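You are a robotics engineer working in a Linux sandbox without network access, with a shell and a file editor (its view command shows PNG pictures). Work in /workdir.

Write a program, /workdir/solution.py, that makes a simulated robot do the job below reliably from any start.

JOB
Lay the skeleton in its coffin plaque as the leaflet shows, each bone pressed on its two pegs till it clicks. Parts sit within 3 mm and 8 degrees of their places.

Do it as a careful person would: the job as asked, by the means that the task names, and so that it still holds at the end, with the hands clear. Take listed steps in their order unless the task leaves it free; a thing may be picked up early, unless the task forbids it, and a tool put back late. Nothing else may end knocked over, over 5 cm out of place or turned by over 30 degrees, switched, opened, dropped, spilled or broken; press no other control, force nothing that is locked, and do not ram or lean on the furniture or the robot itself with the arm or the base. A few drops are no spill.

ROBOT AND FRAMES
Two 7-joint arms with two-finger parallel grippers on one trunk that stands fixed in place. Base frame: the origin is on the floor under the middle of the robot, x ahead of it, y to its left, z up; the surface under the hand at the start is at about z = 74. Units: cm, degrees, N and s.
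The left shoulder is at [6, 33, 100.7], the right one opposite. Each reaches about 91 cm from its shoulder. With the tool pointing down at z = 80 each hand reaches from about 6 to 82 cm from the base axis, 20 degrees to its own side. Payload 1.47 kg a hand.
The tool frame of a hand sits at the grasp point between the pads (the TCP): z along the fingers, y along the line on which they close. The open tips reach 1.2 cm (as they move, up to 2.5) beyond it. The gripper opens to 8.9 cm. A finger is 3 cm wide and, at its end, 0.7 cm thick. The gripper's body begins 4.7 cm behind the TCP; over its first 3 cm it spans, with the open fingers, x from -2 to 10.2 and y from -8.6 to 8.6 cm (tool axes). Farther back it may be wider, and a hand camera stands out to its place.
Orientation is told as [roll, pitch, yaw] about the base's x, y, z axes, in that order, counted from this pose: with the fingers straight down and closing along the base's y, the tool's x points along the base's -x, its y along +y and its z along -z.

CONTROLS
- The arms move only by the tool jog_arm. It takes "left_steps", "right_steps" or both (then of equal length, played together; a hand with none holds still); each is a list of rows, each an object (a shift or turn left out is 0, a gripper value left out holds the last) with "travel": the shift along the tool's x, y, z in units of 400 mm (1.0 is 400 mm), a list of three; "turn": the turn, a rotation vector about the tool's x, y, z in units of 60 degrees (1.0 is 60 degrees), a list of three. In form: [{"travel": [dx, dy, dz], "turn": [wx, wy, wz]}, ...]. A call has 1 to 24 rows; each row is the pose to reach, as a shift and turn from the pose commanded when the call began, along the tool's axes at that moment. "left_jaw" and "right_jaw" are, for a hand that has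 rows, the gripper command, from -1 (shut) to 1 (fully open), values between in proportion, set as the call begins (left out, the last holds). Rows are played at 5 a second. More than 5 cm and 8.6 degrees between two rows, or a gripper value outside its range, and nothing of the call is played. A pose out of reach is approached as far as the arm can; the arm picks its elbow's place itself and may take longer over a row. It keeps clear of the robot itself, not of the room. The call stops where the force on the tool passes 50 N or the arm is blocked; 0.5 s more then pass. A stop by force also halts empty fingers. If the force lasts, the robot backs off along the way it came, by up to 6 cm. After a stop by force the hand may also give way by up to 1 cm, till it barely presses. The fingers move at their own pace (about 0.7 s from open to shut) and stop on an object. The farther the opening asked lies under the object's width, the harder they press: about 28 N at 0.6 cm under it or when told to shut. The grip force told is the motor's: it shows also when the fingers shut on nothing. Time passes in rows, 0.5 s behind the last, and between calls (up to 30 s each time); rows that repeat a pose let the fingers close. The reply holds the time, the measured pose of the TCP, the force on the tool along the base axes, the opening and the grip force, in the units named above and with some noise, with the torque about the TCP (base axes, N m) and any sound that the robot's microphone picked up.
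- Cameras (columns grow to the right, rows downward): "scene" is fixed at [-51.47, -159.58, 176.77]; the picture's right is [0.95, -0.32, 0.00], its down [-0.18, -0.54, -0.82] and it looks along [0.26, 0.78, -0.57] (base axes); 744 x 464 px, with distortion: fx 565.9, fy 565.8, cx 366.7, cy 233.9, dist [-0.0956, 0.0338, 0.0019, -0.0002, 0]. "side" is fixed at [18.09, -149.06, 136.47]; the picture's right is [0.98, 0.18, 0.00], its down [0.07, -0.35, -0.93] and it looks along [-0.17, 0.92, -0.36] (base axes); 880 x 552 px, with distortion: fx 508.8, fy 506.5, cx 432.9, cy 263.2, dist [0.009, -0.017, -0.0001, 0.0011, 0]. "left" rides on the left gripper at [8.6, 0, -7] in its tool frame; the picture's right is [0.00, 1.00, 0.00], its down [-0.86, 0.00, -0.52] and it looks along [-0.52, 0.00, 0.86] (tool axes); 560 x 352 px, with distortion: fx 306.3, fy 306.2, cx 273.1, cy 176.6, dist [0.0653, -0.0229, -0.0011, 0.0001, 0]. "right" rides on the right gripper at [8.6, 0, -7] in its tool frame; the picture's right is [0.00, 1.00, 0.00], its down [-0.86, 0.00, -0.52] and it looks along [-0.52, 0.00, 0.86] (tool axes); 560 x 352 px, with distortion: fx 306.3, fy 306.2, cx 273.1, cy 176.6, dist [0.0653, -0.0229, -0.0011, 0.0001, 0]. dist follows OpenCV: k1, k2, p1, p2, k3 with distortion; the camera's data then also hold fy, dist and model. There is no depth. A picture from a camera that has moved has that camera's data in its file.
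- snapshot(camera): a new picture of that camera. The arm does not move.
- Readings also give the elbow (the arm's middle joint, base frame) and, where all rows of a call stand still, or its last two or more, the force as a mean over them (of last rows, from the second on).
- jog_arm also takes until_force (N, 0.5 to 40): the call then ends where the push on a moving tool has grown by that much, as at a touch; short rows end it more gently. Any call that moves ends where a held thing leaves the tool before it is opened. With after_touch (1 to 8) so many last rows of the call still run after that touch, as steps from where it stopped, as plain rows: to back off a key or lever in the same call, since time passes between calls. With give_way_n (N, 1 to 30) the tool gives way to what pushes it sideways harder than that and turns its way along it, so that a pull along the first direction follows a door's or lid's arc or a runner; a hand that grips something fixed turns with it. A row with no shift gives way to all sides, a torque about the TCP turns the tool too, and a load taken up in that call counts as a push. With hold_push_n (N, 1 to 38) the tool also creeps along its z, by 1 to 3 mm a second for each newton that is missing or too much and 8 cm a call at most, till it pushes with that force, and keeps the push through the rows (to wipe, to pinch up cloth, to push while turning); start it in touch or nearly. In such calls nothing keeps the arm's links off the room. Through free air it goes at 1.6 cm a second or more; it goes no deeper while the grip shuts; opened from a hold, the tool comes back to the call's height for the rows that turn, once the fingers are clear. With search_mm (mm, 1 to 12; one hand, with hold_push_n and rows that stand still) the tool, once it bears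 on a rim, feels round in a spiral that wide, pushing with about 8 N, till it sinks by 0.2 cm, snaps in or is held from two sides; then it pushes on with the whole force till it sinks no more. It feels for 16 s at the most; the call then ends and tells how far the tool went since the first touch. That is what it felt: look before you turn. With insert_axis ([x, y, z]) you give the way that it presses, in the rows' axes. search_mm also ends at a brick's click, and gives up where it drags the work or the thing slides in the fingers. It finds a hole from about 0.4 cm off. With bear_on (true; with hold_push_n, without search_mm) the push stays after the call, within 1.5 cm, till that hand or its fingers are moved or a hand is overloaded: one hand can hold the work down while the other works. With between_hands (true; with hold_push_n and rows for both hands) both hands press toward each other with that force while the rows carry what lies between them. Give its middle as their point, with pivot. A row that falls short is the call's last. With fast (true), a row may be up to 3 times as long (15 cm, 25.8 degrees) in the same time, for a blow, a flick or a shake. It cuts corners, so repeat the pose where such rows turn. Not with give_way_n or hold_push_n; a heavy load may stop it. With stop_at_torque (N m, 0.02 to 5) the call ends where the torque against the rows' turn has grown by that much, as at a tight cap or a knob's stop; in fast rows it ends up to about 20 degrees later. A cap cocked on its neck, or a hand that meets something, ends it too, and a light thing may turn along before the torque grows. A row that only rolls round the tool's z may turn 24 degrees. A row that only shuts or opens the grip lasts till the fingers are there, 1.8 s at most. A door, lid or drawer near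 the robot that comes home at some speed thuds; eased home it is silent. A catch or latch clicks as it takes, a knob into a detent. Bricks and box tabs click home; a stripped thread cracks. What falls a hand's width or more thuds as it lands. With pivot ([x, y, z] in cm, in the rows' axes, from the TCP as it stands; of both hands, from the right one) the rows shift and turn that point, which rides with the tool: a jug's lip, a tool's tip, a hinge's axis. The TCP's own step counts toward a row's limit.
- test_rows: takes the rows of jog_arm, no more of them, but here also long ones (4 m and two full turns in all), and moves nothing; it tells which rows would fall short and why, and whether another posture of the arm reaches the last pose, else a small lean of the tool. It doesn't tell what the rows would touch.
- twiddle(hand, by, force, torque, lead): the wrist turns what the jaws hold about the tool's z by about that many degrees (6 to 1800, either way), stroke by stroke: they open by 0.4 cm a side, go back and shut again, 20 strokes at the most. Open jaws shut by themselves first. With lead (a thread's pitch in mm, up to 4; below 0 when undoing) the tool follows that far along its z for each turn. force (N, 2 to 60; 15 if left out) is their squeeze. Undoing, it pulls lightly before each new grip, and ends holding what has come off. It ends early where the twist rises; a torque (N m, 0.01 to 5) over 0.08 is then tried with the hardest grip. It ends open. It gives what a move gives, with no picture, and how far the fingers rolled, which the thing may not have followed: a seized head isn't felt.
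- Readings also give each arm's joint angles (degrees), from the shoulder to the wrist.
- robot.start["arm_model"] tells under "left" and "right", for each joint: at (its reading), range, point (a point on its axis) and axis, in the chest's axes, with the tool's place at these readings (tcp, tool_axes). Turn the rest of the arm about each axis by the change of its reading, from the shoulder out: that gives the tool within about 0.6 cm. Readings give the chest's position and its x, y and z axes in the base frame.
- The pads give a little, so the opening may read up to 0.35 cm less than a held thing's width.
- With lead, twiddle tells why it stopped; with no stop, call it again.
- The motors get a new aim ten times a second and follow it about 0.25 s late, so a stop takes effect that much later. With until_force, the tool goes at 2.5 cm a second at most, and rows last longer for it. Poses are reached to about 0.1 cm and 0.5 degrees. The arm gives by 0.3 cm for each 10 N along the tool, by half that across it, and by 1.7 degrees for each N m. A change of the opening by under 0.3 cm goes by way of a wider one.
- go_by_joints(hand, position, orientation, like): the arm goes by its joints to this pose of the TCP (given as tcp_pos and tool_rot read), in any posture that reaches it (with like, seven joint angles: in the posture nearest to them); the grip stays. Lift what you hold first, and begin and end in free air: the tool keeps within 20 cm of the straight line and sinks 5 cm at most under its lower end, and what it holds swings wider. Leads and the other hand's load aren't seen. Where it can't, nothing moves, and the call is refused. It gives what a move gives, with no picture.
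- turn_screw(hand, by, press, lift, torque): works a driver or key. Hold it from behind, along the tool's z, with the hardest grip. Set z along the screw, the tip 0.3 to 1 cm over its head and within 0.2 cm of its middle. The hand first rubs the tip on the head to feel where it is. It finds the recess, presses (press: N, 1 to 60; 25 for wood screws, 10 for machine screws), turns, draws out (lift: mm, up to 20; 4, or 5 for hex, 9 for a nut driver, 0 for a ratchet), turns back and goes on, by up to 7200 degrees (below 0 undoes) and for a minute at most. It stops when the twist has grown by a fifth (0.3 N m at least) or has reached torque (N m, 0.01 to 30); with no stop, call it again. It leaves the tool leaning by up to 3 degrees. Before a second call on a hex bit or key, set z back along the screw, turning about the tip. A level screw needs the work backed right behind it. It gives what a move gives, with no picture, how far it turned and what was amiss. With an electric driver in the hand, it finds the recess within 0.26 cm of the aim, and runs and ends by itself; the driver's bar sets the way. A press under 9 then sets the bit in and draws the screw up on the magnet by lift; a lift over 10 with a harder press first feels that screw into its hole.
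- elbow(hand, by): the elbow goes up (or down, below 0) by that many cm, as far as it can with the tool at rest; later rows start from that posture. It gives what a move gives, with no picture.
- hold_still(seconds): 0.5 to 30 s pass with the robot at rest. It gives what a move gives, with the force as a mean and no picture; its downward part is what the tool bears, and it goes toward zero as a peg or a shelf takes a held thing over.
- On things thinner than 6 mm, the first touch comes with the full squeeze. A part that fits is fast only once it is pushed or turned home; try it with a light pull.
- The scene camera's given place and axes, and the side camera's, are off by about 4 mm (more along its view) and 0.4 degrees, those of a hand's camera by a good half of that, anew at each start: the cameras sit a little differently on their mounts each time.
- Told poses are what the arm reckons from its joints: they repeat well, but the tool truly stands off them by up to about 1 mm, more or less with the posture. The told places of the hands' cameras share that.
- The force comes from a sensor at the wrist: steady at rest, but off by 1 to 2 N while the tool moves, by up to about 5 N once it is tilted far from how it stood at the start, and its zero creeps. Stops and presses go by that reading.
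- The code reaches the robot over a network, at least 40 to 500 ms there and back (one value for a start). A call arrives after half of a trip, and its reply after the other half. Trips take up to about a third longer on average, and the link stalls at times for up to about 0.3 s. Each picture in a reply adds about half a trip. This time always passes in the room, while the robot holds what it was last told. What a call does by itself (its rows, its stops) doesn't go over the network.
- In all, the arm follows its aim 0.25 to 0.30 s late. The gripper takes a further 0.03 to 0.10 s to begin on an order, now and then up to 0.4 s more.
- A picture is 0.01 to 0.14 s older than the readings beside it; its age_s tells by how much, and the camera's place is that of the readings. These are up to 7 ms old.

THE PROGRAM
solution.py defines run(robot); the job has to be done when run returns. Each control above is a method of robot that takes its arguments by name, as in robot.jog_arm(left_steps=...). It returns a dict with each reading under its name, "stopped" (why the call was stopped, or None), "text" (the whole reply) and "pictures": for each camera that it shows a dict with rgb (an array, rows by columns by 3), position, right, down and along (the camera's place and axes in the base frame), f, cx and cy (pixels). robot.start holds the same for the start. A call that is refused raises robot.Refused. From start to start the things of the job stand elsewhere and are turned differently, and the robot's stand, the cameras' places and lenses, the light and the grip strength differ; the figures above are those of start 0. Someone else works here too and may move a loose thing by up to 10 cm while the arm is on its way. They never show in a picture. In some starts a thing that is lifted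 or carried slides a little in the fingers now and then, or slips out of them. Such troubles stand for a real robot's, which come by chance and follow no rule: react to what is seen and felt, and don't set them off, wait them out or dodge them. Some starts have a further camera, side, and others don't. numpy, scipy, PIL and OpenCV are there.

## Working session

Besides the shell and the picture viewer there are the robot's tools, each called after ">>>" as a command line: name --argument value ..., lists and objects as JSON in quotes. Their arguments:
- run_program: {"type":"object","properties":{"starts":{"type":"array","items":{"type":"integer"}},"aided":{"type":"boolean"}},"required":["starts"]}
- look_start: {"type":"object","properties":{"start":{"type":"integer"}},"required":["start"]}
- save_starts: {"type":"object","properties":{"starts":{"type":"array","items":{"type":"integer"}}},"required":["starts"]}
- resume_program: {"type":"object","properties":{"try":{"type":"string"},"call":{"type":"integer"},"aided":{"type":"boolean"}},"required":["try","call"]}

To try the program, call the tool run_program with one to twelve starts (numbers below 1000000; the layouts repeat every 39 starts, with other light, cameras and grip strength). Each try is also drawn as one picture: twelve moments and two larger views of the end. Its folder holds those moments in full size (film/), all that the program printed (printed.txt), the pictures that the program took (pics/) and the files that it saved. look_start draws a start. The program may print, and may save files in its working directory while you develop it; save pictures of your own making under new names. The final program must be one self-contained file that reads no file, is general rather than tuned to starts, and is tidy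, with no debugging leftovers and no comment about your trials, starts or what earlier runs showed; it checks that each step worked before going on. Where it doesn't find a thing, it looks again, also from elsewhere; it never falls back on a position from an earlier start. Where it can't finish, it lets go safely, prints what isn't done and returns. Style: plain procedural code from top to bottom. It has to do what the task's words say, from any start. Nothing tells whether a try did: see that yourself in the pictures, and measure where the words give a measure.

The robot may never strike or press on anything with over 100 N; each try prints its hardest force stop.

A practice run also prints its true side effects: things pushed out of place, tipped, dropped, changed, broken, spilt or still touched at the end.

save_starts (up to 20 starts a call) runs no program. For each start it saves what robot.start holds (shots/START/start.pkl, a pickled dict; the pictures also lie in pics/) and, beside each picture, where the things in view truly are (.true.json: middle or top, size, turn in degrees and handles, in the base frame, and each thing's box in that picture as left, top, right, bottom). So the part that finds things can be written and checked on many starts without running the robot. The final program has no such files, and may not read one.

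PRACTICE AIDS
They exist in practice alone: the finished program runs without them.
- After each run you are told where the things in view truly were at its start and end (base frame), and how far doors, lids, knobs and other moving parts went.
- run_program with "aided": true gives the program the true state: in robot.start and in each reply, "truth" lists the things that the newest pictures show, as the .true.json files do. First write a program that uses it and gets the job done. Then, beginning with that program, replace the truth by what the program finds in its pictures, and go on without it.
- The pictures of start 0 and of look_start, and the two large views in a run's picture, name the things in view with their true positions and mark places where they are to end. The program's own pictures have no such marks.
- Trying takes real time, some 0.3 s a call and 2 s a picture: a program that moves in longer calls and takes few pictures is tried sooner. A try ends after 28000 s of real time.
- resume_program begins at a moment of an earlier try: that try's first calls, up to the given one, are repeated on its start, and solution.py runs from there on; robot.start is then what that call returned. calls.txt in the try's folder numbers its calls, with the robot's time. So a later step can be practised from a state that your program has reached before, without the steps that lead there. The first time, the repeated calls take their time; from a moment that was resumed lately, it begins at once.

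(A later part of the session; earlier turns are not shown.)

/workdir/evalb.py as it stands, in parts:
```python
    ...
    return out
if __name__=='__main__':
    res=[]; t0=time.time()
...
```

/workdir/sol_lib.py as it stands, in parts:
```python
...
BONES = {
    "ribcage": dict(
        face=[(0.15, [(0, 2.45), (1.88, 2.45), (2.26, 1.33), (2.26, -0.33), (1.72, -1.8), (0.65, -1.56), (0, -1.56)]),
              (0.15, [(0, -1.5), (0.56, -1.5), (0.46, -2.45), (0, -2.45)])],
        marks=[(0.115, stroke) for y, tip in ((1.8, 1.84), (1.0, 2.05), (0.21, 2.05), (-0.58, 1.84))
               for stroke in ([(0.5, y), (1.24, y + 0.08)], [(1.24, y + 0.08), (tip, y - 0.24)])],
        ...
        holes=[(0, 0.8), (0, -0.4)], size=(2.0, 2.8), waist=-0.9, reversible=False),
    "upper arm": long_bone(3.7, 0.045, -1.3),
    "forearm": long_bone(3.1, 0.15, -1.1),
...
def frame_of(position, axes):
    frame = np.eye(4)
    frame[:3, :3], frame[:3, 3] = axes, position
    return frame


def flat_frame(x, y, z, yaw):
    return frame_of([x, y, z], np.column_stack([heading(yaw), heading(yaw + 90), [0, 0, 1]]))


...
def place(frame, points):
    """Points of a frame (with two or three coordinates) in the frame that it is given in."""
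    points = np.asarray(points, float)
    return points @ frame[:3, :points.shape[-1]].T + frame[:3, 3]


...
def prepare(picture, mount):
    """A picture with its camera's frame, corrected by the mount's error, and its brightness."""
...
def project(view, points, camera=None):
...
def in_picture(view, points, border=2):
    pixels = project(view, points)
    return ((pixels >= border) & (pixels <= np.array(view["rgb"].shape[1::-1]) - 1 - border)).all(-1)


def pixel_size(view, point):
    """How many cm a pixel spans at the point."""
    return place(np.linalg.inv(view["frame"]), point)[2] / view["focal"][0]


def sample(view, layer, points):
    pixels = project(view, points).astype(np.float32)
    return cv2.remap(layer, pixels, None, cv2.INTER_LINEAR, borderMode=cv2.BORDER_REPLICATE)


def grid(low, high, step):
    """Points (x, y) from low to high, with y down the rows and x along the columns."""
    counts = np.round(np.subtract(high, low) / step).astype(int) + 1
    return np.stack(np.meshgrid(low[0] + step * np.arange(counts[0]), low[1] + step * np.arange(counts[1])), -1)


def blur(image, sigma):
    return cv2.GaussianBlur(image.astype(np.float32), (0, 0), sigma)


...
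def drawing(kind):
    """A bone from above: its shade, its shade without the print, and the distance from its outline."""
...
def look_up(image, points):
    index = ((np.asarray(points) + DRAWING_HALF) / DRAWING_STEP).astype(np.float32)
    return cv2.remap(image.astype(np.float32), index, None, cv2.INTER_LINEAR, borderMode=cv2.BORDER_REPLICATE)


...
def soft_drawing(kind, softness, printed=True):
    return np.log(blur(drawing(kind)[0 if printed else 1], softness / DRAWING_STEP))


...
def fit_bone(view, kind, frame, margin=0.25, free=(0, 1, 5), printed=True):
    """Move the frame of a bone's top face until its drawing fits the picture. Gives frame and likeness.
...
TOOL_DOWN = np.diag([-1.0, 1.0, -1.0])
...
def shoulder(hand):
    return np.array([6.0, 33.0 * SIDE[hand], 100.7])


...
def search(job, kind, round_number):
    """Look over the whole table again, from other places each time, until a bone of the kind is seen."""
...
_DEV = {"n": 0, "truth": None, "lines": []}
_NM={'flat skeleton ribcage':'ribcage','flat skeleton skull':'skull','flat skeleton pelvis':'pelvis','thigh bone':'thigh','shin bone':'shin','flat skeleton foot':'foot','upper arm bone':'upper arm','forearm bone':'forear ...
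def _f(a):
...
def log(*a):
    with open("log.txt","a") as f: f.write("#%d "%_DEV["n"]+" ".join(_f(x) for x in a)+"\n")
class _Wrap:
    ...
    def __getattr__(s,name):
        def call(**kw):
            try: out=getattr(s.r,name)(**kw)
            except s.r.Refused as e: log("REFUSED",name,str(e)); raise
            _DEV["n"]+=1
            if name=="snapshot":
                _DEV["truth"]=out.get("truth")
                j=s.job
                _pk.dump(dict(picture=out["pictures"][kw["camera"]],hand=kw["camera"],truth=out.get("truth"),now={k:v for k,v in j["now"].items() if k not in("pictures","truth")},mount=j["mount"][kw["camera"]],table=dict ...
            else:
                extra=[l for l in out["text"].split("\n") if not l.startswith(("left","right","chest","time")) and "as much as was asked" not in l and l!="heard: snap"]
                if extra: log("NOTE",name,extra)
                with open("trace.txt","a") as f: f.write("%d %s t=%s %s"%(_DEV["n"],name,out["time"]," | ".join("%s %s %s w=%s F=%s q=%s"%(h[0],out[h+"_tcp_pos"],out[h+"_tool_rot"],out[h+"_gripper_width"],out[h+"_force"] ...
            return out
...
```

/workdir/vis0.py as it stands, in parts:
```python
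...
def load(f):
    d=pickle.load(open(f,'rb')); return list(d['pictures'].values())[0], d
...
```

View /workdir/v/a.png

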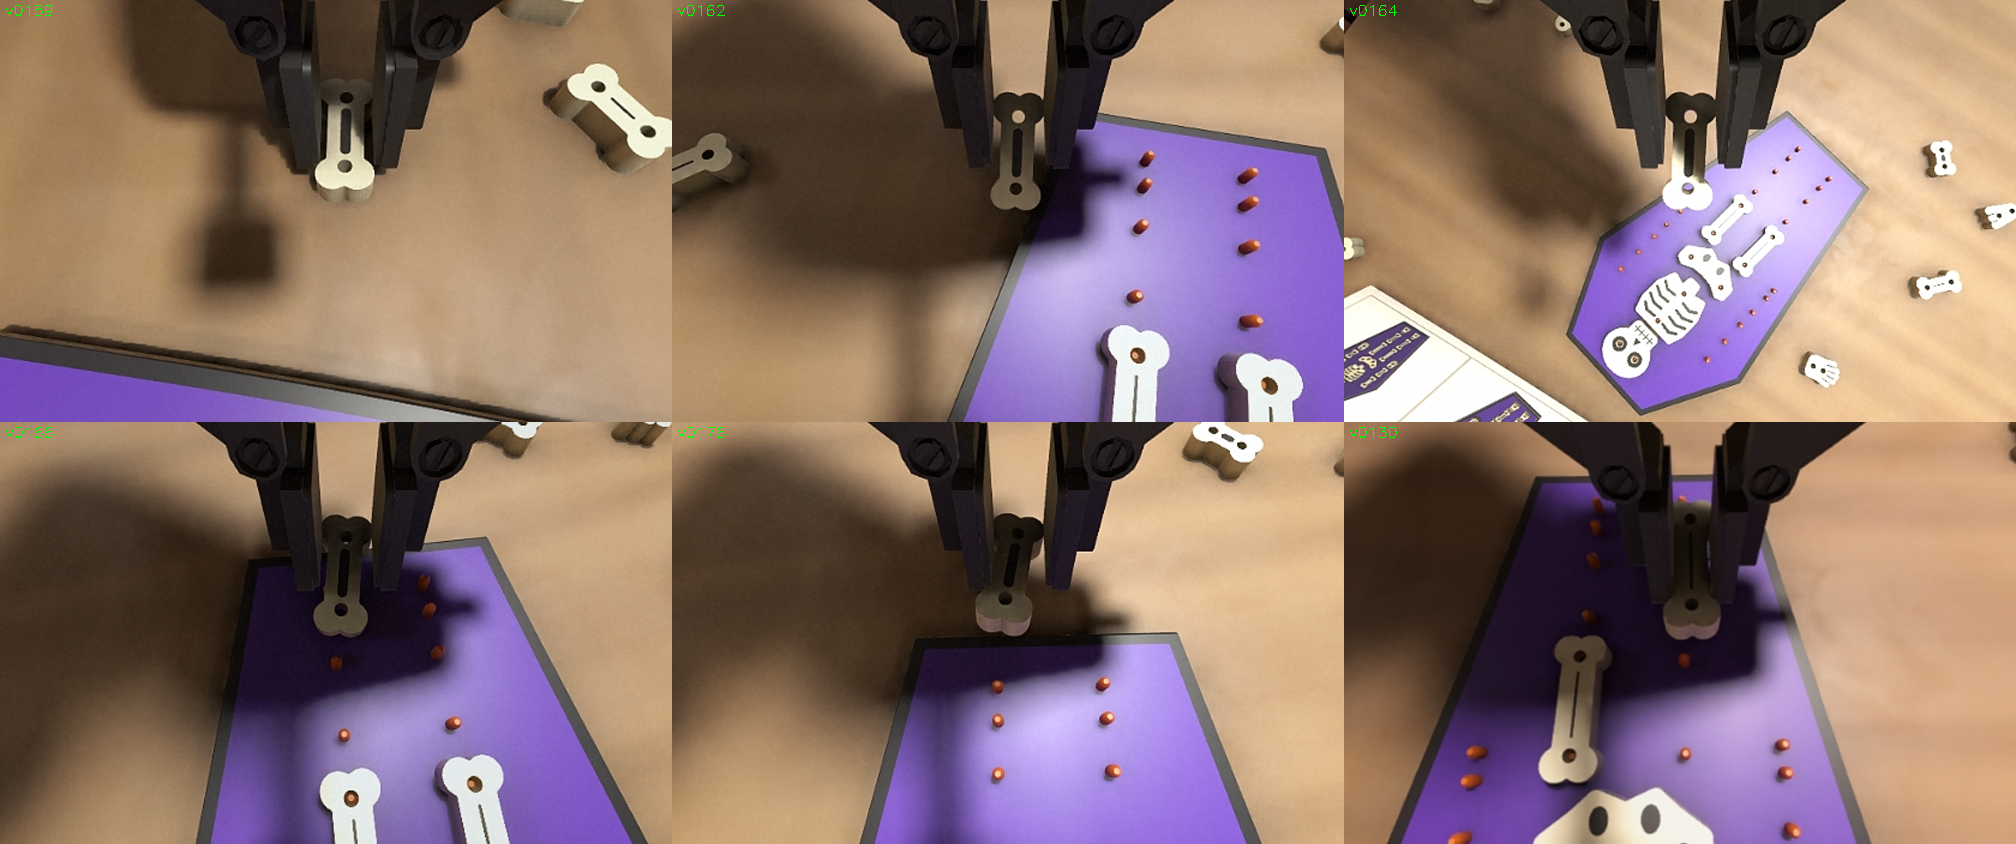

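```bash
cd /workdir; grep -h DROP runs/010_*/log.txt | sed 's/\[[0-9.,None]*\] \[\[\[/ [[[/' | cut -c1-170; cat > dsheet.py <<'E'
import pickle,glob,sys
from sol_lib import *
NM={'flat skeleton ribcage':'ribcage','flat skeleton skull':'skull','flat skeleton pelvis':'pelvis','thigh bone':'thigh','shin bone':'shin','flat skeleton foot':'foot','upper arm bone':'upper arm','forearm bone':'forearm','flat skeleton hand':'hand'}
def drops():
    out=[]
    for f in sorted(glob.glob('runs/010_*/d*.pkl')):
        d=pickle.load(open(f,'rb')); vs=[]; truth=[]
        for n in d['views']:
            if n is None: vs.append(None); continue
            v=pickle.load(open(f[:-9]+'v%04d.pkl'%n,'rb')); w=prepare(v['picture'],v['mount']); w['hand']=v['hand']; w['table']=v['table'][v['hand']]; vs.append(w)
            truth+=[t for t in v['truth'] if NM.get(t['name'])==d['kind'] and np.linalg.norm(t['centre'][:2]-d['point'][:2])<7 and not (t['tilt']<2 and any(b['kind']==d['kind'] and np.linalg.norm(b['frame'][:2,3]-t['centre'][:2])<0.5 for b in d['bones']))]
        d['v']=vs; d['truth']=min(truth,key=lambda t:np.linalg.norm(t['centre'][:2]-d['point'][:2])) if truth else None; d['f']=f[9:]
        out.append(d)
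    return out
if __name__=='__main__':
    D=[d for d in drops() if d['truth'] and (d['truth']['tilt']>5 or d['truth']['centre'][2]>74.7)]
    print(len(D)); rows=[]
    for d in D:
        row=[]
        for v in [d['v'][i] for i in (0,1,3,4,5)]:
            im=np.zeros((170,170,3),np.uint8)
            if v: 
                c=project(v,np.array(d['truth']['centre'])); im=cv2.resize(cv2.getRectSubPix(v['rgb'].astype(np.uint8),(130,130),tuple(map(float,c))),(170,170))[::-1,::-1].copy()
            row.append(im)
        cv2.putText(row[0],'%s %d'%(d['kind'],d['truth']['tilt']),(2,12),0,0.45,(0,255,0),1); rows.append(np.hstack(row))
    if len(rows)%2: rows.append(rows[0]*0)
    h=len(rows)//2
    cv2.imwrite('v/a.png',np.hstack([np.vstack(rows[:h]),np.vstack(rows[h:])])[:,:,::-1])
E
python3 dsheet.py
```

```text
#165 DROP shin [69.55, -3.57, 75.5] 180 10 55  [[[70.90,-0.80,76.90],140.00,0]]
#196 DROP hand [50.76, -1.16, 75.5] 90 40 -30 [180,182,184,186,192,194,196] []
#225 DROP upper arm [60.84, -1.63, 75.5] 180 10 70  [[[61.30,-6.30,75.70],17.00,0]]
#255 DROP foot [67.67, 3.73, 75.5] 180 10 70 [244,246,248,None,250,None,255] []
#282 DROP forearm [50.0, 16.0, 75.5] 270 10 10  [[[49.80,16.10,74.50],10.00,0]]
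#312 DROP upper arm [42.0, -4.0, 75.5] 90 10 55  [[[43.70,-7.90,74.90],45.00,90]]
#153 DROP shin [60.39, -3.62, 75.5] 0 10 10  [[[60.90,-3.60,76.90],84.00,0]]
#186 DROP shin [51.73, -2.84, 75.5] 270 10 -25 [170,172,174,180,182,184,186] []
#219 DROP forearm [55.61, -10.69, 75.5] 90 10 55  [[[56.10,-9.00,76.20],-107.00,39]]
#249 DROP hand [68.27, -3.07, 75.5] 270 10 10  [[[67.50,-2.20,76.20],38.00,90]]
#274 DROP forearm [42.0, -2.0, 75.5] 0 40 -30  [[[42.70,3.30,74.50],54.00,180]]
#299 DROP upper arm [46.0, -20.0, 75.5] 270 10 -25  [[[40.50,-18.20,74.50],162.00,180]]
#120 DROP thigh [59.83, 4.81, 75.5] 270 10 55  [[[61.20,6.00,76.10],-161.00,15]]
#150 DROP thigh [63.55, -5.7, 75.5] 0 10 55  [[[63.40,-2.10,76.90],-179.00,0]]
#181 DROP shin [51.58, -0.35, 75.5] 270 40 -30  [[[50.90,-0.10,76.30],-20.00,133]]
#211 DROP foot [53.59, -7.64, 75.5] 0 10 -25  [[[57.50,-10.50,74.50],-156.00,180]]
#241 DROP forearm [46.0, 12.0, 75.5] 180 10 70  [[[47.00,5.10,75.10],-178.00,157]]
#268 DROP hand [52.0, -16.0, 75.5] 90 10 10  [[[51.80,-15.60,74.50],132.00,0]]
#103 DROP pelvis [64.45, 5.38, 75.5] 90 10 70 [91,93,95,97,99,101,103] []
#138 DROP thigh [57.95, -5.88, 75.5] 180 10 70 [118,120,122,None,None,None,None] []
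#178 DROP shin [49.18, -7.41, 75.5] 270 10 -25  [[[50.10,-12.10,74.90],-28.00,90]]
#216 DROP thigh [53.85, 1.09, 75.5] 90 40 -40 [197,202,204,210,212,214,216] []
#256 DROP upper arm [40.0, -20.0, 75.5] 0 10 55 [234,None,245,247,249,251,None] []
#286 DROP hand [40.0, -6.0, 75.5] 180 10 70  [[[37.80,-1.30,74.50],-154.00,0]]
#210 DROP shin [50.75, 0.27, 75.5] 180 40 -30  [[[49.80,3.70,76.20],-9.00,37]]
#241 DROP hand [57.66, 6.2, 75.5] 270 10 -25  [[[60.20,12.60,75.00],-128.00,90]]
#273 DROP forearm [58.57, -1.9, 75.5] 90 40 -30  [[[58.80,-5.10,75.70],86.00,180]]
#310 DROP forearm [45.67, -2.3, 75.5] 270 10 10  [[[44.50,-2.40,75.40],-87.00,90]]
#208 DROP foot [46.96, -0.45, 75.5] 90 40 -30  [[[41.10,0.50,74.50],102.00,0]]
#243 DROP foot [55.22, -2.51, 75.5] 0 40 -30  [[[55.70,-0.90,75.70],-42.00,180]]
#272 DROP upper arm [62.0, 0.82, 75.5] 270 10 10  [[[61.60,1.90,76.10],-23.00,90]]
#306 DROP forearm [50.45, -9.67, 75.5] 180 40 -40  [[[49.30,-10.30,76.10],-95.00,90]]
#336 DROP hand [38.0, -20.0, 75.5] 90 10 55 [321,323,325,327,329,331,None] []
#373 DROP forearm [46.0, -18.0, 75.5] 0 10 -25  [[[39.70,-16.50,74.50],14.00,0]]
22
```

View /workdir/v/a.png

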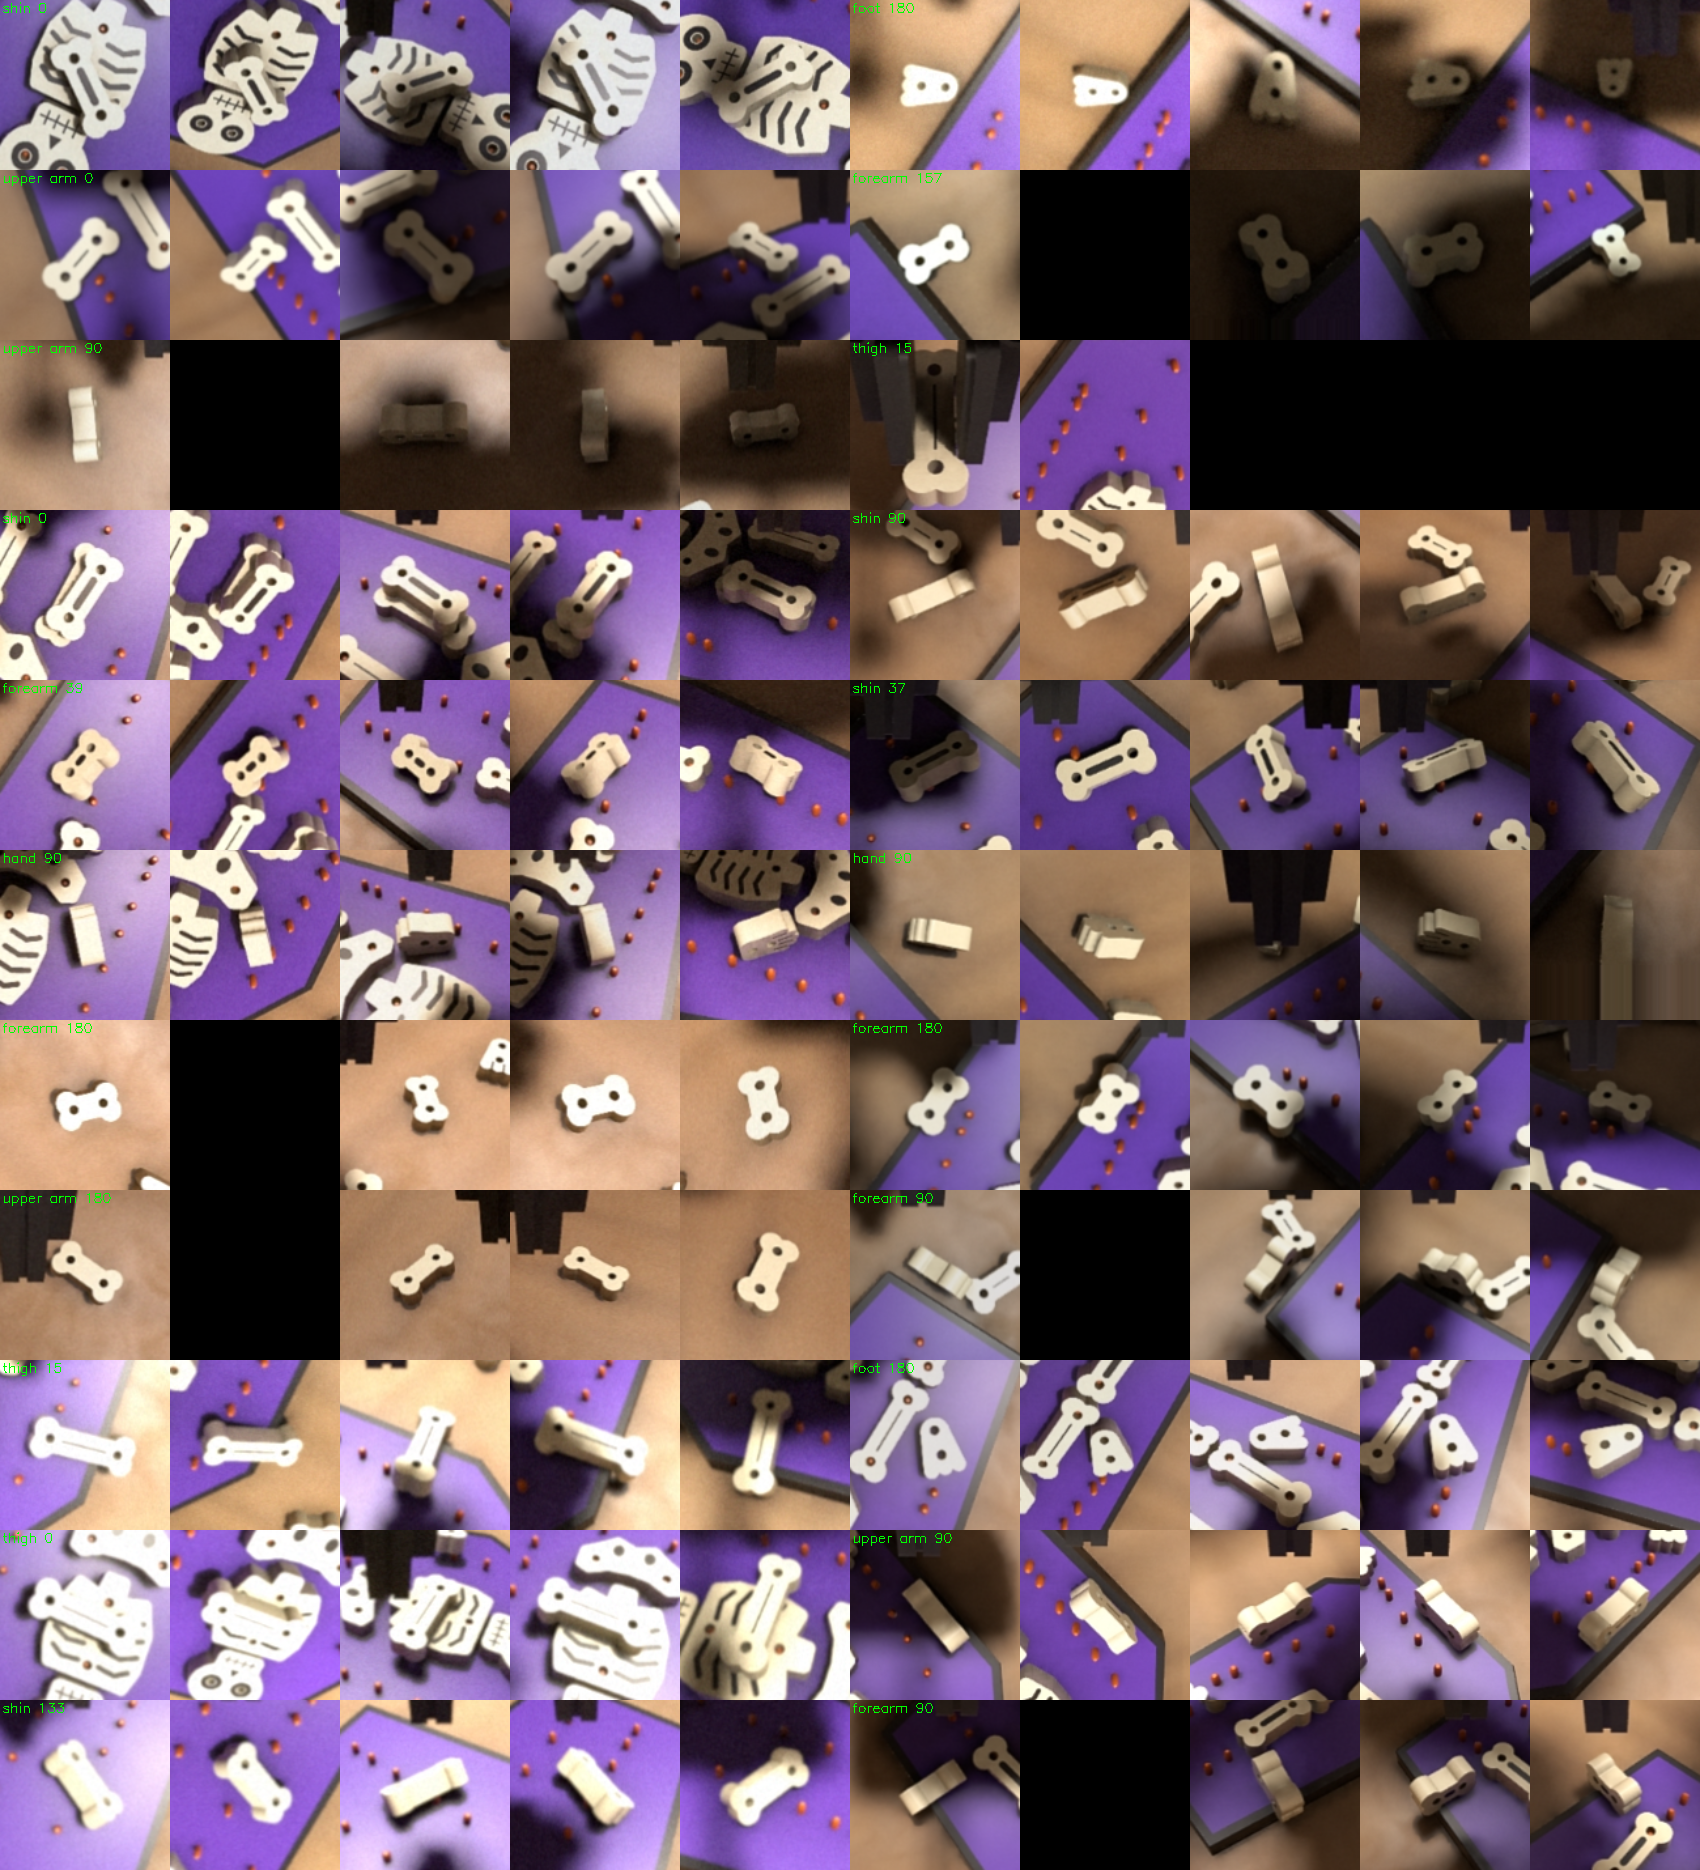

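```bash
cd /workdir; cat > an2.py <<'E'
import re,glob,pickle
from sol_lib import *
nums=lambda s:[float(x) for x in re.findall(r'-?\d+\.?\d*',s)]
H=[];G=[];P={}
for d in sorted(glob.glob('runs/011_*'))+['runs/009_start1']:
    for l in open(d+'/log.txt'):
        w=l.split()
        if not l.startswith('#'): continue
        if w[1] in('hover','gripped'):
            v=nums(l.split('like')[1]); (H if w[1]=='hover' else G).append((v[0],np.hypot(v[1],v[2]),abs(v[3]),d[5:],w[0],w[2]))
        if w[1:3]==['close','look']:
            kind=re.match(r'#\d+ close look (\D+) ',l)[1]; v=nums(l.split(kind)[1]); p=pickle.load(open(d+'/v%04d.pkl'%int(w[0][1:]),'rb')); view=prepare(p['picture'],p['mount'])
            f=flat_frame(v[1],v[2],p['table'][p['hand']]+1.1,v[3])
            a=fit_bone(view,kind,f,margin=-0.12)[1]; b=fit_bone(view,kind,f,margin=-0.12,printed=False)[1]
            P.setdefault(kind,[]).append((round(a-b,2),round(a,2)))
print('hover low',sorted(H)[:16]); print('hover moved',sorted(H,key=lambda h:-h[1])[:14]); print('grip low',sorted(G)[:10]); print('grip moved',sorted(G,key=lambda h:-h[1])[:10])
for k,v in P.items(): print(k,len(v),[(float(a),float(b)) for a,b in sorted(v)[:9]],'min printed',sorted(float(b) for a,b in v)[:3])
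E
python3 an2.py 2>&1 | sed 's/np.float64//g; s/\([0-9]\.[0-9][0-9]\)[0-9]*/\1/g'
python3 - <<'E'
import pickle,numpy as np
s=pickle.load(open('/workdir/shots/0/start.pkl','rb'))
m=s['arm_model']['left']
print(m if not isinstance(m,dict) else {k:v for k,v in m.items()})
E
```

```text
hover low [(0.29, (0.14), 6.67, '011_start10', '#162', 'shin'), (0.33, (0.15), 9.67, '011_start33', '#249', 'foot'), (0.4, (0.15), 6.89, '011_start10', '#166', 'shin'), (0.44, (0.39), 10.05, '011_start33', '#243', 'foot'), (0.51, (0.2), 0.46, '011_start33', '#238', 'foot'), (0.64, (0.0), 0.72, '011_start33', '#428', 'forearm'), (0.7, (0.01), 0.42, '011_start13', '#180', 'shin'), (0.7, (0.02), 0.32, '011_start4', '#233', 'upper'), (0.71, (0.01), 1.27, '011_start17', '#304', 'forearm'), (0.72, (0.02), 0.76, '011_start33', '#386', 'upper'), (0.75, (0.02), 0.33, '011_start13', '#207', 'foot'), (0.76, (0.02), 0.17, '011_start13', '#152', 'thigh'), (0.76, (0.05), 0.38, '011_start4', '#174', 'foot'), (0.77, (0.0), 0.33, '011_start10', '#180', 'shin'), (0.77, (0.01), 1.1, '011_start14', '#233', 'upper'), (0.77, (0.02), 0.24, '011_start4', '#308', 'hand')]
hover moved [(0.77, (0.45), 7.67, '011_start10', '#176', 'shin'), (0.44, (0.39), 10.05, '011_start33', '#243', 'foot'), (0.51, (0.2), 0.46, '011_start33', '#238', 'foot'), (0.89, (0.18), 0.16, '011_start33', '#62', 'ribcage'), (0.4, (0.15), 6.89, '011_start10', '#166', 'shin'), (0.33, (0.15), 9.67, '011_start33', '#249', 'foot'), (0.29, (0.14), 6.67, '011_start10', '#162', 'shin'), (0.96, (0.09), 1.57, '011_start10', '#85', 'skull'), (0.84, (0.05), 0.46, '011_start10', '#198', 'shin'), (0.76, (0.05), 0.38, '011_start4', '#174', 'foot'), (0.79, (0.04), 1.53, '009_start1', '#425', 'hand'), (0.84, (0.04), 0.44, '011_start33', '#400', 'upper'), (0.81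, (0.04), 0.43, '009_start1', '#263', 'hand'), (0.87, (0.04), 0.12, '011_start33', '#339', 'foot')]
grip low [(0.36, (0.14), 10.22, '011_start17', '#256', 'upper'), (0.62, (0.04), 0.07, '011_start14', '#277', 'forearm'), (0.62, (0.04), 0.04, '009_start1', '#107', 'thigh'), (0.63, (0.04), 1.54, '011_start12', '#291', 'hand'), (0.65, (0.04), 0.33, '011_start13', '#221', 'foot'), (0.65, (0.11), 0.27, '011_start8', '#316', 'foot'), (0.66, (0.05), 0.56, '011_start4', '#111', 'thigh'), (0.68, (0.01), 0.3, '011_start14', '#213', 'foot'), (0.68, (0.02), 0.1, '011_start17', '#195', 'foot'), (0.7, (0.02), 0.11, '011_start17', '#241', 'upper')]
grip moved [(0.81, (0.31), 0.3, '011_start17', '#151', 'thigh'), (0.9, (0.16), 0.34, '011_start8', '#53', 'ribcage'), (0.85, (0.15), 0.52, '011_start10', '#378', 'hand'), (0.85, (0.15), 0.35, '011_start28', '#152', 'thigh'), (0.36, (0.14), 10.22, '011_start17', '#256', 'upper'), (0.87, (0.14), 0.36, '011_start15', '#214', 'foot'), (0.88, (0.12), 0.25, '011_start8', '#99', 'skull'), (0.82, (0.12), 0.24, '011_start8', '#330', 'upper'), (0.85, (0.12), 0.15, '011_start15', '#127', 'thigh'), (0.89, (0.11), 0.35, '011_start4', '#127', 'shin')]
ribcage 18 [(0.43, 0.87), (0.43, 0.91), (0.44, 0.92), (0.49, 0.91), (0.5, 0.93), (0.51, 0.93), (0.54, 0.94), (0.55, 0.93), (0.56, 0.94)] min printed [0.87, 0.91, 0.91]
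skull 20 [(0.28, 0.77), (0.34, 0.79), (0.43, 0.83), (0.75, 0.88), (0.76, 0.93), (0.79, 0.87), (0.80, 0.95), (0.82, 0.89), (0.82, 0.94)] min printed [0.77, 0.79, 0.83]
pelvis 18 [(0.10, 0.91), (0.17, 0.93), (0.17, 0.94), (0.18, 0.92), (0.23, 0.93), (0.23, 0.97), (0.23, 0.93), (0.23, 0.97), (0.25, 0.93)] min printed [0.91, 0.92, 0.93]
thigh 30 [(0.00, 0.91), (0.00, 0.93), (0.00, 0.93), (0.00, 0.94), (0.02, 0.91), (0.02, 0.92), (0.02, 0.93), (0.03, 0.91), (0.03, 0.93)] min printed [0.89, 0.91, 0.91]
shin 28 [(0.07, 0.88), (0.11, 0.93), (0.11, 0.93), (0.15, 0.93), (0.15, 0.94), (0.15, 0.95), (0.18, 0.91), (0.21, 0.92), (0.23, 0.97)] min printed [0.88, 0.91, 0.92]
foot 38 [(0.00, 0.89), (0.01, 0.94), (0.01, 0.97), (0.01, 0.98), (0.01, 0.98), (0.01, 0.98), (0.02, 0.88), (0.02, 0.92), (0.02, 0.93)] min printed [0.88, 0.88, 0.89]
upper arm 31 [(0.0, 0.94), (0.00, 0.86), (0.00, 0.91), (0.00, 0.93), (0.00, 0.95), (0.00, 0.95), (0.00, 0.95), (0.00, 0.97), (0.01, 0.93)] min printed [0.86, 0.91, 0.93]
forearm 29 [(0.0, 0.93), (0.0, 0.93), (0.03, 0.93), (0.05, 0.93), (0.05, 0.93), (0.05, 0.94), (0.05, 0.94), (0.07, 0.95), (0.07, 0.97)] min printed [0.92, 0.93, 0.93]
hand 42 [(-0.05, 0.87), (-0.05, 0.87), (-0.05, 0.87), (-0.05, 0.87), (-0.05, 0.87), (-0.05, 0.87), (-0.05, 0.87), (-0.05, 0.88), (-0.05, 0.88)] min printed [0.87, 0.87, 0.87]
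{'at': [65.32, -35.82, -46.76, 120.29, -25.14, 86.45, -153.81], 'range': [[-175.0, 175.0], [-116.0, 118.0], [-175.0, 175.0], [-3.0, 181.0], [-175.0, 175.0], [-95.0, 178.0], [-175.0, 175.0]], 'point': [[6.0, 33.0, 0.0], [6.0, 33.0, 0.0], [-1.16, 48.58, 23.76], [3.53, 47.53, 25.86], [36.05, 35.19, 30.71], [36.05, 35.19, 30.71], [42.85, 31.81, 21.0]], 'axis': [[0.0, 0.0, -1.0], [0.9086, 0.4176, 0.0], [0.2444, -0.5318, -0.8109], [0.3758, 0.8228, -0.4263], [-0.8951, 0.4414, 0.0627], [0.4421, 0.897, -0.0025], [0.0018, 0.0019, 1.0]], 'slides': [False, False, False, False, False, False, False], 'tcp': [42.82, 31.78, 6.02], 'tool_axes': [[-1.0, 0.0008, 0.0018], [0.0008, 1.0, -0.0019], [-0.0018, -0.0019, -1.0]]}
```

```bash
cd /workdir; cat > an3.py <<'E'
import re,glob,pickle
from sol_lib import *
from dsheet import drops
nums=lambda s:[float(x) for x in re.findall(r'-?\d+\.?\d*',s)]
def print_strength(view,kind,frame):
    step=max(round(float(pixel_size(view,frame[:3,3])),2),0.04)
    half=np.ceil(np.array(BONES[kind]["size"])/2/step)*step
    points=grid(-half,half,step)
    holes=np.min([np.linalg.norm(points-h,axis=-1) for h in BONES[kind]["holes"]],0)
    mask=(look_up(drawing(kind)[2],points)<-0.12-step)&(holes>0.33+step)
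    def fine(im): return (im-blur(im*mask,0.2/step)/(blur(mask,0.2/step)+1e-6))[mask]
    marks=fine(look_up(soft_drawing(kind,step),points)-look_up(soft_drawing(kind,step,False),points))
    seen=fine(sample(view,view["light"],place(frame,points)))
    return marks@seen/(marks@marks), marks@seen/np.linalg.norm(marks)/np.linalg.norm(seen)
P={}
for d in sorted(glob.glob('runs/011_*'))+['runs/009_start1']:
    for l in open(d+'/log.txt'):
        w=l.split()
        if l.startswith('#') and w[1:3]==['close','look']:
            kind=re.match(r'#\d+ close look (\D+) ',l)[1]; v=nums(l.split(kind)[1]); p=pickle.load(open(d+'/v%04d.pkl'%int(w[0][1:]),'rb')); view=prepare(p['picture'],p['mount'])
            f=flat_frame(v[1],v[2],p['table'][p['hand']]+1.1,v[3])
            P.setdefault(kind+(' DOWN' if d.endswith('start1') and kind=='hand' and int(w[0][1:])>330 else ''),[]).append(print_strength(view,kind,f))
for k,v in P.items(): v=np.array(v); print(k,len(v),np.sort(v[:,0])[:5].round(2),np.median(v[:,0]).round(2),v[:,0].max().round(2),np.sort(v[:,1])[:5].round(2))
for d in drops():
    t=d['truth']
    if t and t['tilt'] in (0,180):
        out=[]
        for v in d['v']:
            if v is None: continue
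            c=np.array(t['centre'])+[0,0,0.58]
            if not in_picture(v,c,30): continue
            f,l=max((fit_bone(v,d['kind'],flat_frame(*c,t['yaw']+a),printed=t['tilt']==0) for a in (0,180)),key=lambda x:x[1])
            if l>0.7: out.append('%.2f/%.2f'%print_strength(v,d['kind'],f))
        print(d['kind'],t['tilt'],out)
E
python3 an3.py
```

```text
ribcage 18 [0.78 0.93 0.97 1.   1.01] 1.25 1.6 [0.84 0.87 0.88 0.9  0.91]
skull 20 [0.75 0.83 0.88 0.9  0.94] 1.12 1.54 [0.87 0.88 0.89 0.91 0.91]
pelvis 18 [0.9  0.92 0.93 0.93 0.94] 1.09 1.49 [0.89 0.9  0.92 0.93 0.93]
thigh 30 [0.53 0.69 0.7  0.72 0.75] 0.99 1.88 [0.78 0.82 0.82 0.83 0.86]
shin 28 [0.61 0.61 0.63 0.73 0.74] 1.15 1.49 [0.8  0.86 0.87 0.87 0.88]
foot 38 [1.06 1.13 1.15 1.27 1.28] 1.8 4.45 [0.6  0.71 0.83 0.84 0.85]
upper arm 31 [0.39 0.55 0.55 0.6  0.67] 0.97 1.88 [0.54 0.74 0.8  0.82 0.85]
forearm 29 [0.53 0.62 0.64 0.79 0.96] 1.22 1.61 [0.88 0.88 0.88 0.88 0.88]
hand 33 [-0.11  0.02  0.93  1.02  1.02] 1.65 3.32 [-0.1   0.05  0.84  0.85  0.88]
hand DOWN 9 [-0.12 -0.11 -0.1  -0.1  -0.1 ] -0.1 -0.08 [-0.11 -0.11 -0.11 -0.11 -0.11]
shin 0 ['0.76/0.94', '1.35/0.96', '1.35/0.97', '0.94/0.93', '0.41/0.93', '1.19/0.95', '1.17/0.97']
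upper arm 0 ['0.76/0.99', '0.80/0.99', '0.74/0.98', '0.78/0.98', '0.70/0.95', '0.79/0.95', '0.74/0.99']
forearm 0 ['0.28/0.93', '1.02/0.96', '1.00/0.97', '0.94/0.91', '1.22/0.93', '1.58/0.95', '0.68/0.94']
shin 0 ['0.65/0.92', '1.30/0.98', '1.31/0.98', '0.69/0.94', '1.13/0.96', '1.50/0.97', '0.88/0.96']
forearm 180 ['-0.00/-0.03', '-0.00/-0.12', '0.00/0.09', '-0.00/-0.04', '0.00/0.06', '0.00/0.11']
upper arm 180 ['0.02/0.14', '0.00/0.01', '0.01/0.09', '0.02/0.13', '0.01/0.07', '-0.00/-0.02']
thigh 0 ['0.26/0.92', '0.65/0.96', '0.37/0.95', '0.17/0.88', '0.52/0.91', '0.54/0.97']
foot 180 ['-0.01/-0.03', '0.01/0.12', '-0.00/-0.04', '0.06/0.06', '0.14/0.20', '0.03/0.04', '-0.00/-0.03']
hand 0 ['1.85/0.93', '1.64/0.95', '1.85/0.94', '1.63/0.95', '1.53/0.89', '1.78/0.92', '1.79/0.95']
hand 0 ['1.02/0.92', '1.78/0.95', '1.92/0.83', '1.62/0.96', '2.01/0.91', '1.79/0.93']
forearm 180 ['-0.00/-0.01', '-0.00/-0.01', '-0.00/-0.03', '-0.00/-0.03', '-0.00/-0.02', '0.00/0.03', '0.00/0.07']
foot 0 ['0.77/0.95', '1.79/0.97', '2.00/0.53', '1.67/0.94', '1.83/0.96', '1.85/0.96', '2.05/0.95']
foot 180 ['0.00/0.07', '-0.00/-0.02', '0.00/0.01', '0.01/0.09', '-0.08/-0.19', '-0.02/-0.07', '0.01/0.09']
forearm 0 ['1.89/0.94', '1.57/0.97', '1.05/0.91', '2.13/0.98', '1.78/0.96']
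```

```bash
cd /workdir; cat > an4.py <<'E'
import re,glob
from sol_lib import *
rows=[]
for f in glob.glob('runs/01[01]_*/trace.txt'):
    for l in open(f):
        m=re.search(r't=\S+ ([lr]) (\[.*?\]) (\[.*?\]) w=\S+ F=\[.*?\] q=(\[.*?\])',l)
        if not m: continue
        hand='left' if m[1]=='l' else 'right'; pos,rot,q=map(eval,m.groups()[1:])
        fr=frame_of(pos,Rotation.from_euler('xyz',rot,degrees=True).as_matrix()@TOOL_DOWN); rows.append((hand,fr,np.array(q),f[5:-10],l.split()[0]))
def bend(hand,fr):
    to=place(fr,[0,0,-24.7])-shoulder(hand); d=np.linalg.norm(to)
    a,b=30.0,35.1
    drop=np.arcsin(-to[2]/d)+np.arccos(np.clip((d*d+b*b-a*a)/(2*d*b),-1,1))
    h=np.array([to[0],to[1],0])/np.hypot(*to[:2])
    return np.degrees(np.arctan2(-fr[2,2],fr[:3,2]@h)-drop)
B=np.array([bend(h,f) for h,f,*_ in rows]); Q=np.array([r[2] for r in rows])
for lo in range(-50,70,10):
    s=(B>=lo)&(B<lo+10)
    if s.sum(): print(lo,s.sum(),'q6',np.percentile(Q[s,5],[2,25,50,75,98]).round(),'|q5|',np.percentile(abs(Q[s,4]),[50,90,98]).round(),'|q1|',np.percentile(abs(Q[s,0]),[50,90,98]).round())
n=[r for r in rows if abs(r[2][4])>100]
print(len(n),len(rows)); import collections; print(collections.Counter(r[3] for r in n))
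E
python3 an4.py; awk '$1>=1 && $1<=50' runs/011_start33/trace.txt | cut -c1-140
```

```text
-50 15 q6 [-84. -76. -73. -68.  41.] |q5| [  4. 171. 174.] |q1| [ 51. 108. 149.]
-40 29 q6 [-66. -59. -51.  38.  46.] |q5| [ 47. 168. 171.] |q1| [44. 69. 87.]
-30 8 q6 [-60. -56. -54. -54.  24.] |q5| [ 22.  66. 142.] |q1| [28. 93. 99.]
-20 9 q6 [-65. -64. -64.  23.  25.] |q5| [ 48. 152. 171.] |q1| [142. 145. 145.]
-10 7 q6 [ 5.  7.  8. 14. 20.] |q5| [141. 143. 144.] |q1| [73. 74. 75.]
0 55 q6 [-54. -23. -19. -13.  26.] |q5| [ 22. 111. 150.] |q1| [114. 147. 161.]
10 50 q6 [-53.  -8.  -4.   2.   8.] |q5| [ 54.  92. 147.] |q1| [ 34. 113. 116.]
20 102 q6 [-2.  7.  9. 14. 39.] |q5| [32. 81. 87.] |q1| [ 50. 105. 137.]
30 208 q6 [-74.  15.  20.  25.  31.] |q5| [ 31.  60. 135.] |q1| [ 33.  88. 119.]
40 735 q6 [20. 26. 28. 32. 39.] |q5| [25. 47. 54.] |q1| [ 22.  88. 118.]
50 815 q6 [28. 33. 36. 41. 50.] |q5| [24. 46. 54.] |q1| [ 19. 105. 138.]
60 812 q6 [28. 40. 43. 48. 65.] |q5| [24. 47. 67.] |q1| [ 21. 102. 141.]
133 4799
Counter({'010_start6': 47, '010_start2': 21, '010_start9': 18, '010_start16': 16, '010_start18': 12, '010_start7': 11, '011_start33': 4, '011_start14': 2, '011_start15': 1, '011_start17': 1})
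1 jog_arm t=1.5 l [39.93, 42.03, 100.02] [0.0, 0.0, -0.1] w=8.89 F=[-0.1, -0.2, -0.2] q=[56, -48, -53, 132, -37, 83, -161]  
2 go_by_joints t=5.1 l [39.95, 42.01, 99.97] [0.1, 5.0, 179.9] w=8.89 F=[0.0, -0.3, 0.0] q=[-40, -30, 21, 139, 13, 66, -27]  
3 jog_arm t=7.0 r [39.93, -42.02, 100.02] [0.2, 0.0, 0.0] w=8.89 F=[-0.6, -0.4, -0.1] q=[58, -51, -54, 132, -39, 85, -159]  
4 go_by_joints t=10.5 r [39.98, -42.04, 100.0] [-0.1, 4.9, -179.9] w=8.89 F=[-0.6, -0.1, -0.2] q=[-40, -30, 21, 139, 13, 66, -27]  
5 jog_arm t=13.4 l [39.14, 28.65, 95.29] [0.0, 11.7, -179.7] w=0.0 F=[-0.2, -0.2, -0.2] q=[-28, -42, 33, 153, 27, 55, -13]  
7 jog_arm t=15.4 l [48.61, 35.7, 93.91] [-0.2, 27.2, -180.0] w=0.0 F=[0.0, 0.0, -0.2] q=[-31, -24, 30, 153, 30, 24, -26]  
9 jog_arm t=17.4 l [57.18, 27.48, 93.31] [0.1, 35.9, -179.8] w=0.0 F=[0.1, 0.0, -0.1] q=[-50, -8, 58, 144, 8, 4, 3]  
11 jog_arm t=20.4 l [66.55, 34.6, 92.92] [0.2, 53.3, 179.8] w=0.0 F=[0.1, 0.2, 0.1] q=[-168, -16, 159, 134, -23, -25, 21]  
12 jog_arm t=23.9 l [39.93, 41.98, 100.03] [0.1, 5.0, -179.7] w=0.0 F=[0.1, -0.2, 0.0] q=[-121, -34, 77, 113, -142, -76, 125]  
13 go_by_joints t=28.4 l [39.96, 42.03, 100.04] [0.3, 5.0, 179.8] w=0.0 F=[-0.4, 0.2, -0.1] q=[-40, -30, 20, 139, 14, 66, -27]  
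14 jog_arm t=31.0 l [66.47, 34.72, 92.85] [-0.3, 52.9, 179.9] w=0.0 F=[0.2, -0.1, 0.0] q=[-42, 22, 51, 132, 37, -27, -44]  
16 jog_arm t=33.7 l [40.04, 41.95, 99.98] [0.0, 5.4, -179.9] w=0.0 F=[-0.1, -0.3, -0.3] q=[-41, -31, 21, 139, 14, 65, -27]  
17 go_by_joints t=34.7 l [39.99, 42.03, 99.96] [0.0, 5.3, -179.9] w=0.0 F=[0.1, -0.1, -0.1] q=[-41, -31, 21, 139, 14, 66, -27]  
18 jog_arm t=37.8 r [39.25, -1.3, 95.32] [-0.1, 11.9, 179.5] w=0.0 F=[-0.3, 0.0, 0.3] q=[-36, -32, 75, 128, 29, 55, 24]  
20 jog_arm t=39.8 r [48.59, -8.4, 93.86] [0.4, 27.2, -179.9] w=0.0 F=[-0.3, 0.0, -0.7] q=[-45, -30, 78, 137, 28, 29, 15]  
22 jog_arm t=41.8 r [57.2, -0.29, 93.32] [-0.4, 35.9, -179.8] w=0.0 F=[-0.2, -0.6, -1.0] q=[-77, -37, 109, 118, 30, 22, 20]  
24 jog_arm t=43.9 r [66.51, -7.52, 92.92] [0.2, 53.0, 179.9] w=0.0 F=[-0.6, -0.2, -0.6] q=[-100, -39, 125, 119, 33, -7, 11]  
26 jog_arm t=48.6 r [54.14, 15.61, 86.01] [-0.1, 12.1, 168.8] w=0.0 F=[-0.3, -0.1, -0.5] q=[-100, -57, 126, 72, 37, 63, 41]  
28 jog_arm t=53.0 r [56.85, 12.72, 85.94] [0.0, 11.9, -81.5] w=0.0 F=[-0.2, 0.0, 0.2] q=[-123, -48, 152, 72, 35, 62, -76]  
30 jog_arm t=56.0 r [51.85, 10.65, 84.23] [0.1, 35.0, -136.2] w=0.0 F=[-0.2, -0.5, 0.0] q=[-104, -32, 151, 113, 68, 9, -54]  
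32 jog_arm t=59.4 r [56.74, 20.69, 80.82] [-0.1, 10.1, -93.6] w=0.0 F=[0.1, -0.5, -0.3] q=[-123, -66, 150, 48, 37, 66, -55]  
33 jog_arm t=60.5 r [56.68, 20.76, 79.21] [0.0, 10.2, -93.6] w=0.0 F=[0.3, -0.7, 0.0] q=[-122, -67, 150, 48, 38, 64, -55]  
34 jog_arm t=63.7 r [56.75, 20.69, 77.91] [0.0, 10.2, -93.6] w=0.0 F=[0.0, -0.3, 0.5] q=[-122, -68, 150, 49, 39, 63, -56] stopped in row 13 
35 jog_arm t=65.5 r [56.65, 20.71, 81.75] [-0.1, 9.5, -93.1] w=0.0 F=[0.2, -0.2, 0.3] q=[-122, -66, 149, 46, 38, 68, -55]  
36 jog_arm t=89.8 r [39.93, -42.05, 99.93] [-0.3, 5.2, 179.8] w=0.0 F=[-0.2, -0.2, -0.3] q=[-134, 47, 132, 137, -35, 75, 16]  
37 go_by_joints t=94.5 r [40.03, -41.92, 100.0] [-0.2, 5.0, 179.9] w=0.0 F=[-0.3, 0.3, 0.0] q=[-40, -30, 21, 139, 14, 66, -27]  
38 jog_arm t=97.8 l [55.7, 17.28, 85.95] [0.1, 11.8, 105.4] w=0.0 F=[-0.4, 0.1, 0.0] q=[-18, 16, 34, 120, 2, 40, -62]  
40 jog_arm t=102.2 l [54.43, 13.65, 86.0] [0.1, 11.9, -144.8] w=0.0 F=[-0.2, 0.2, -0.3] q=[13, 14, 13, 120, -20, 42, 75]  
42 jog_arm t=105.5 l [50.33, 17.19, 84.21] [0.0, 34.9, 160.6] w=0.0 F=[-0.2, 0.1, 0.1] q=[-4, 9, 13, 134, -128, -5, 118]  
44 jog_arm t=109.5 l [56.85, 18.32, 80.94] [-0.1, 10.2, 86.4] w=0.0 F=[-0.1, 0.0, -0.1] q=[18, 51, -14, 69, -156, -62, 83]  
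45 jog_arm t=113.1 l [40.04, 41.86, 100.0] [0.2, 5.2, 180.0] w=0.0 F=[-0.2, 0.1, -0.1] q=[49, 3, -67, 109, -175, -65, 160]  
46 go_by_joints t=119.1 l [40.0, 42.0, 100.05] [0.2, 5.2, 179.9] w=0.0 F=[-0.1, 0.0, -0.4] q=[-40, -30, 21, 139, 14, 66, -27]  
47 jog_arm t=122.8 l [56.85, 18.39, 80.66] [0.0, 9.8, 86.6] w=0.0 F=[-0.3, 0.1, -0.1] q=[-18, 27, 33, 116, -7, 40, -76]  
48 jog_arm t=123.7 l [56.94, 18.25, 79.2] [0.3, 10.1, 86.6] w=0.0 F=[-0.1, 0.2, 0.0] q=[-18, 29, 32, 116, -8, 38, -76]  
49 jog_arm t=126.7 l [56.92, 18.26, 77.82] [-0.1, 9.8, 86.6] w=0.0 F=[-0.2, -0.1, 0.6] q=[-17, 30, 31, 116, -10, 36, -75] stopped in row 11 
50 jog_arm t=127.7 l [56.89, 18.3, 81.83] [0.1, 10.1, 86.1] w=0.0 F=[-0.1, 0.0, 0.1] q=[-19, 26, 34, 116, -6, 41, -77]  
```

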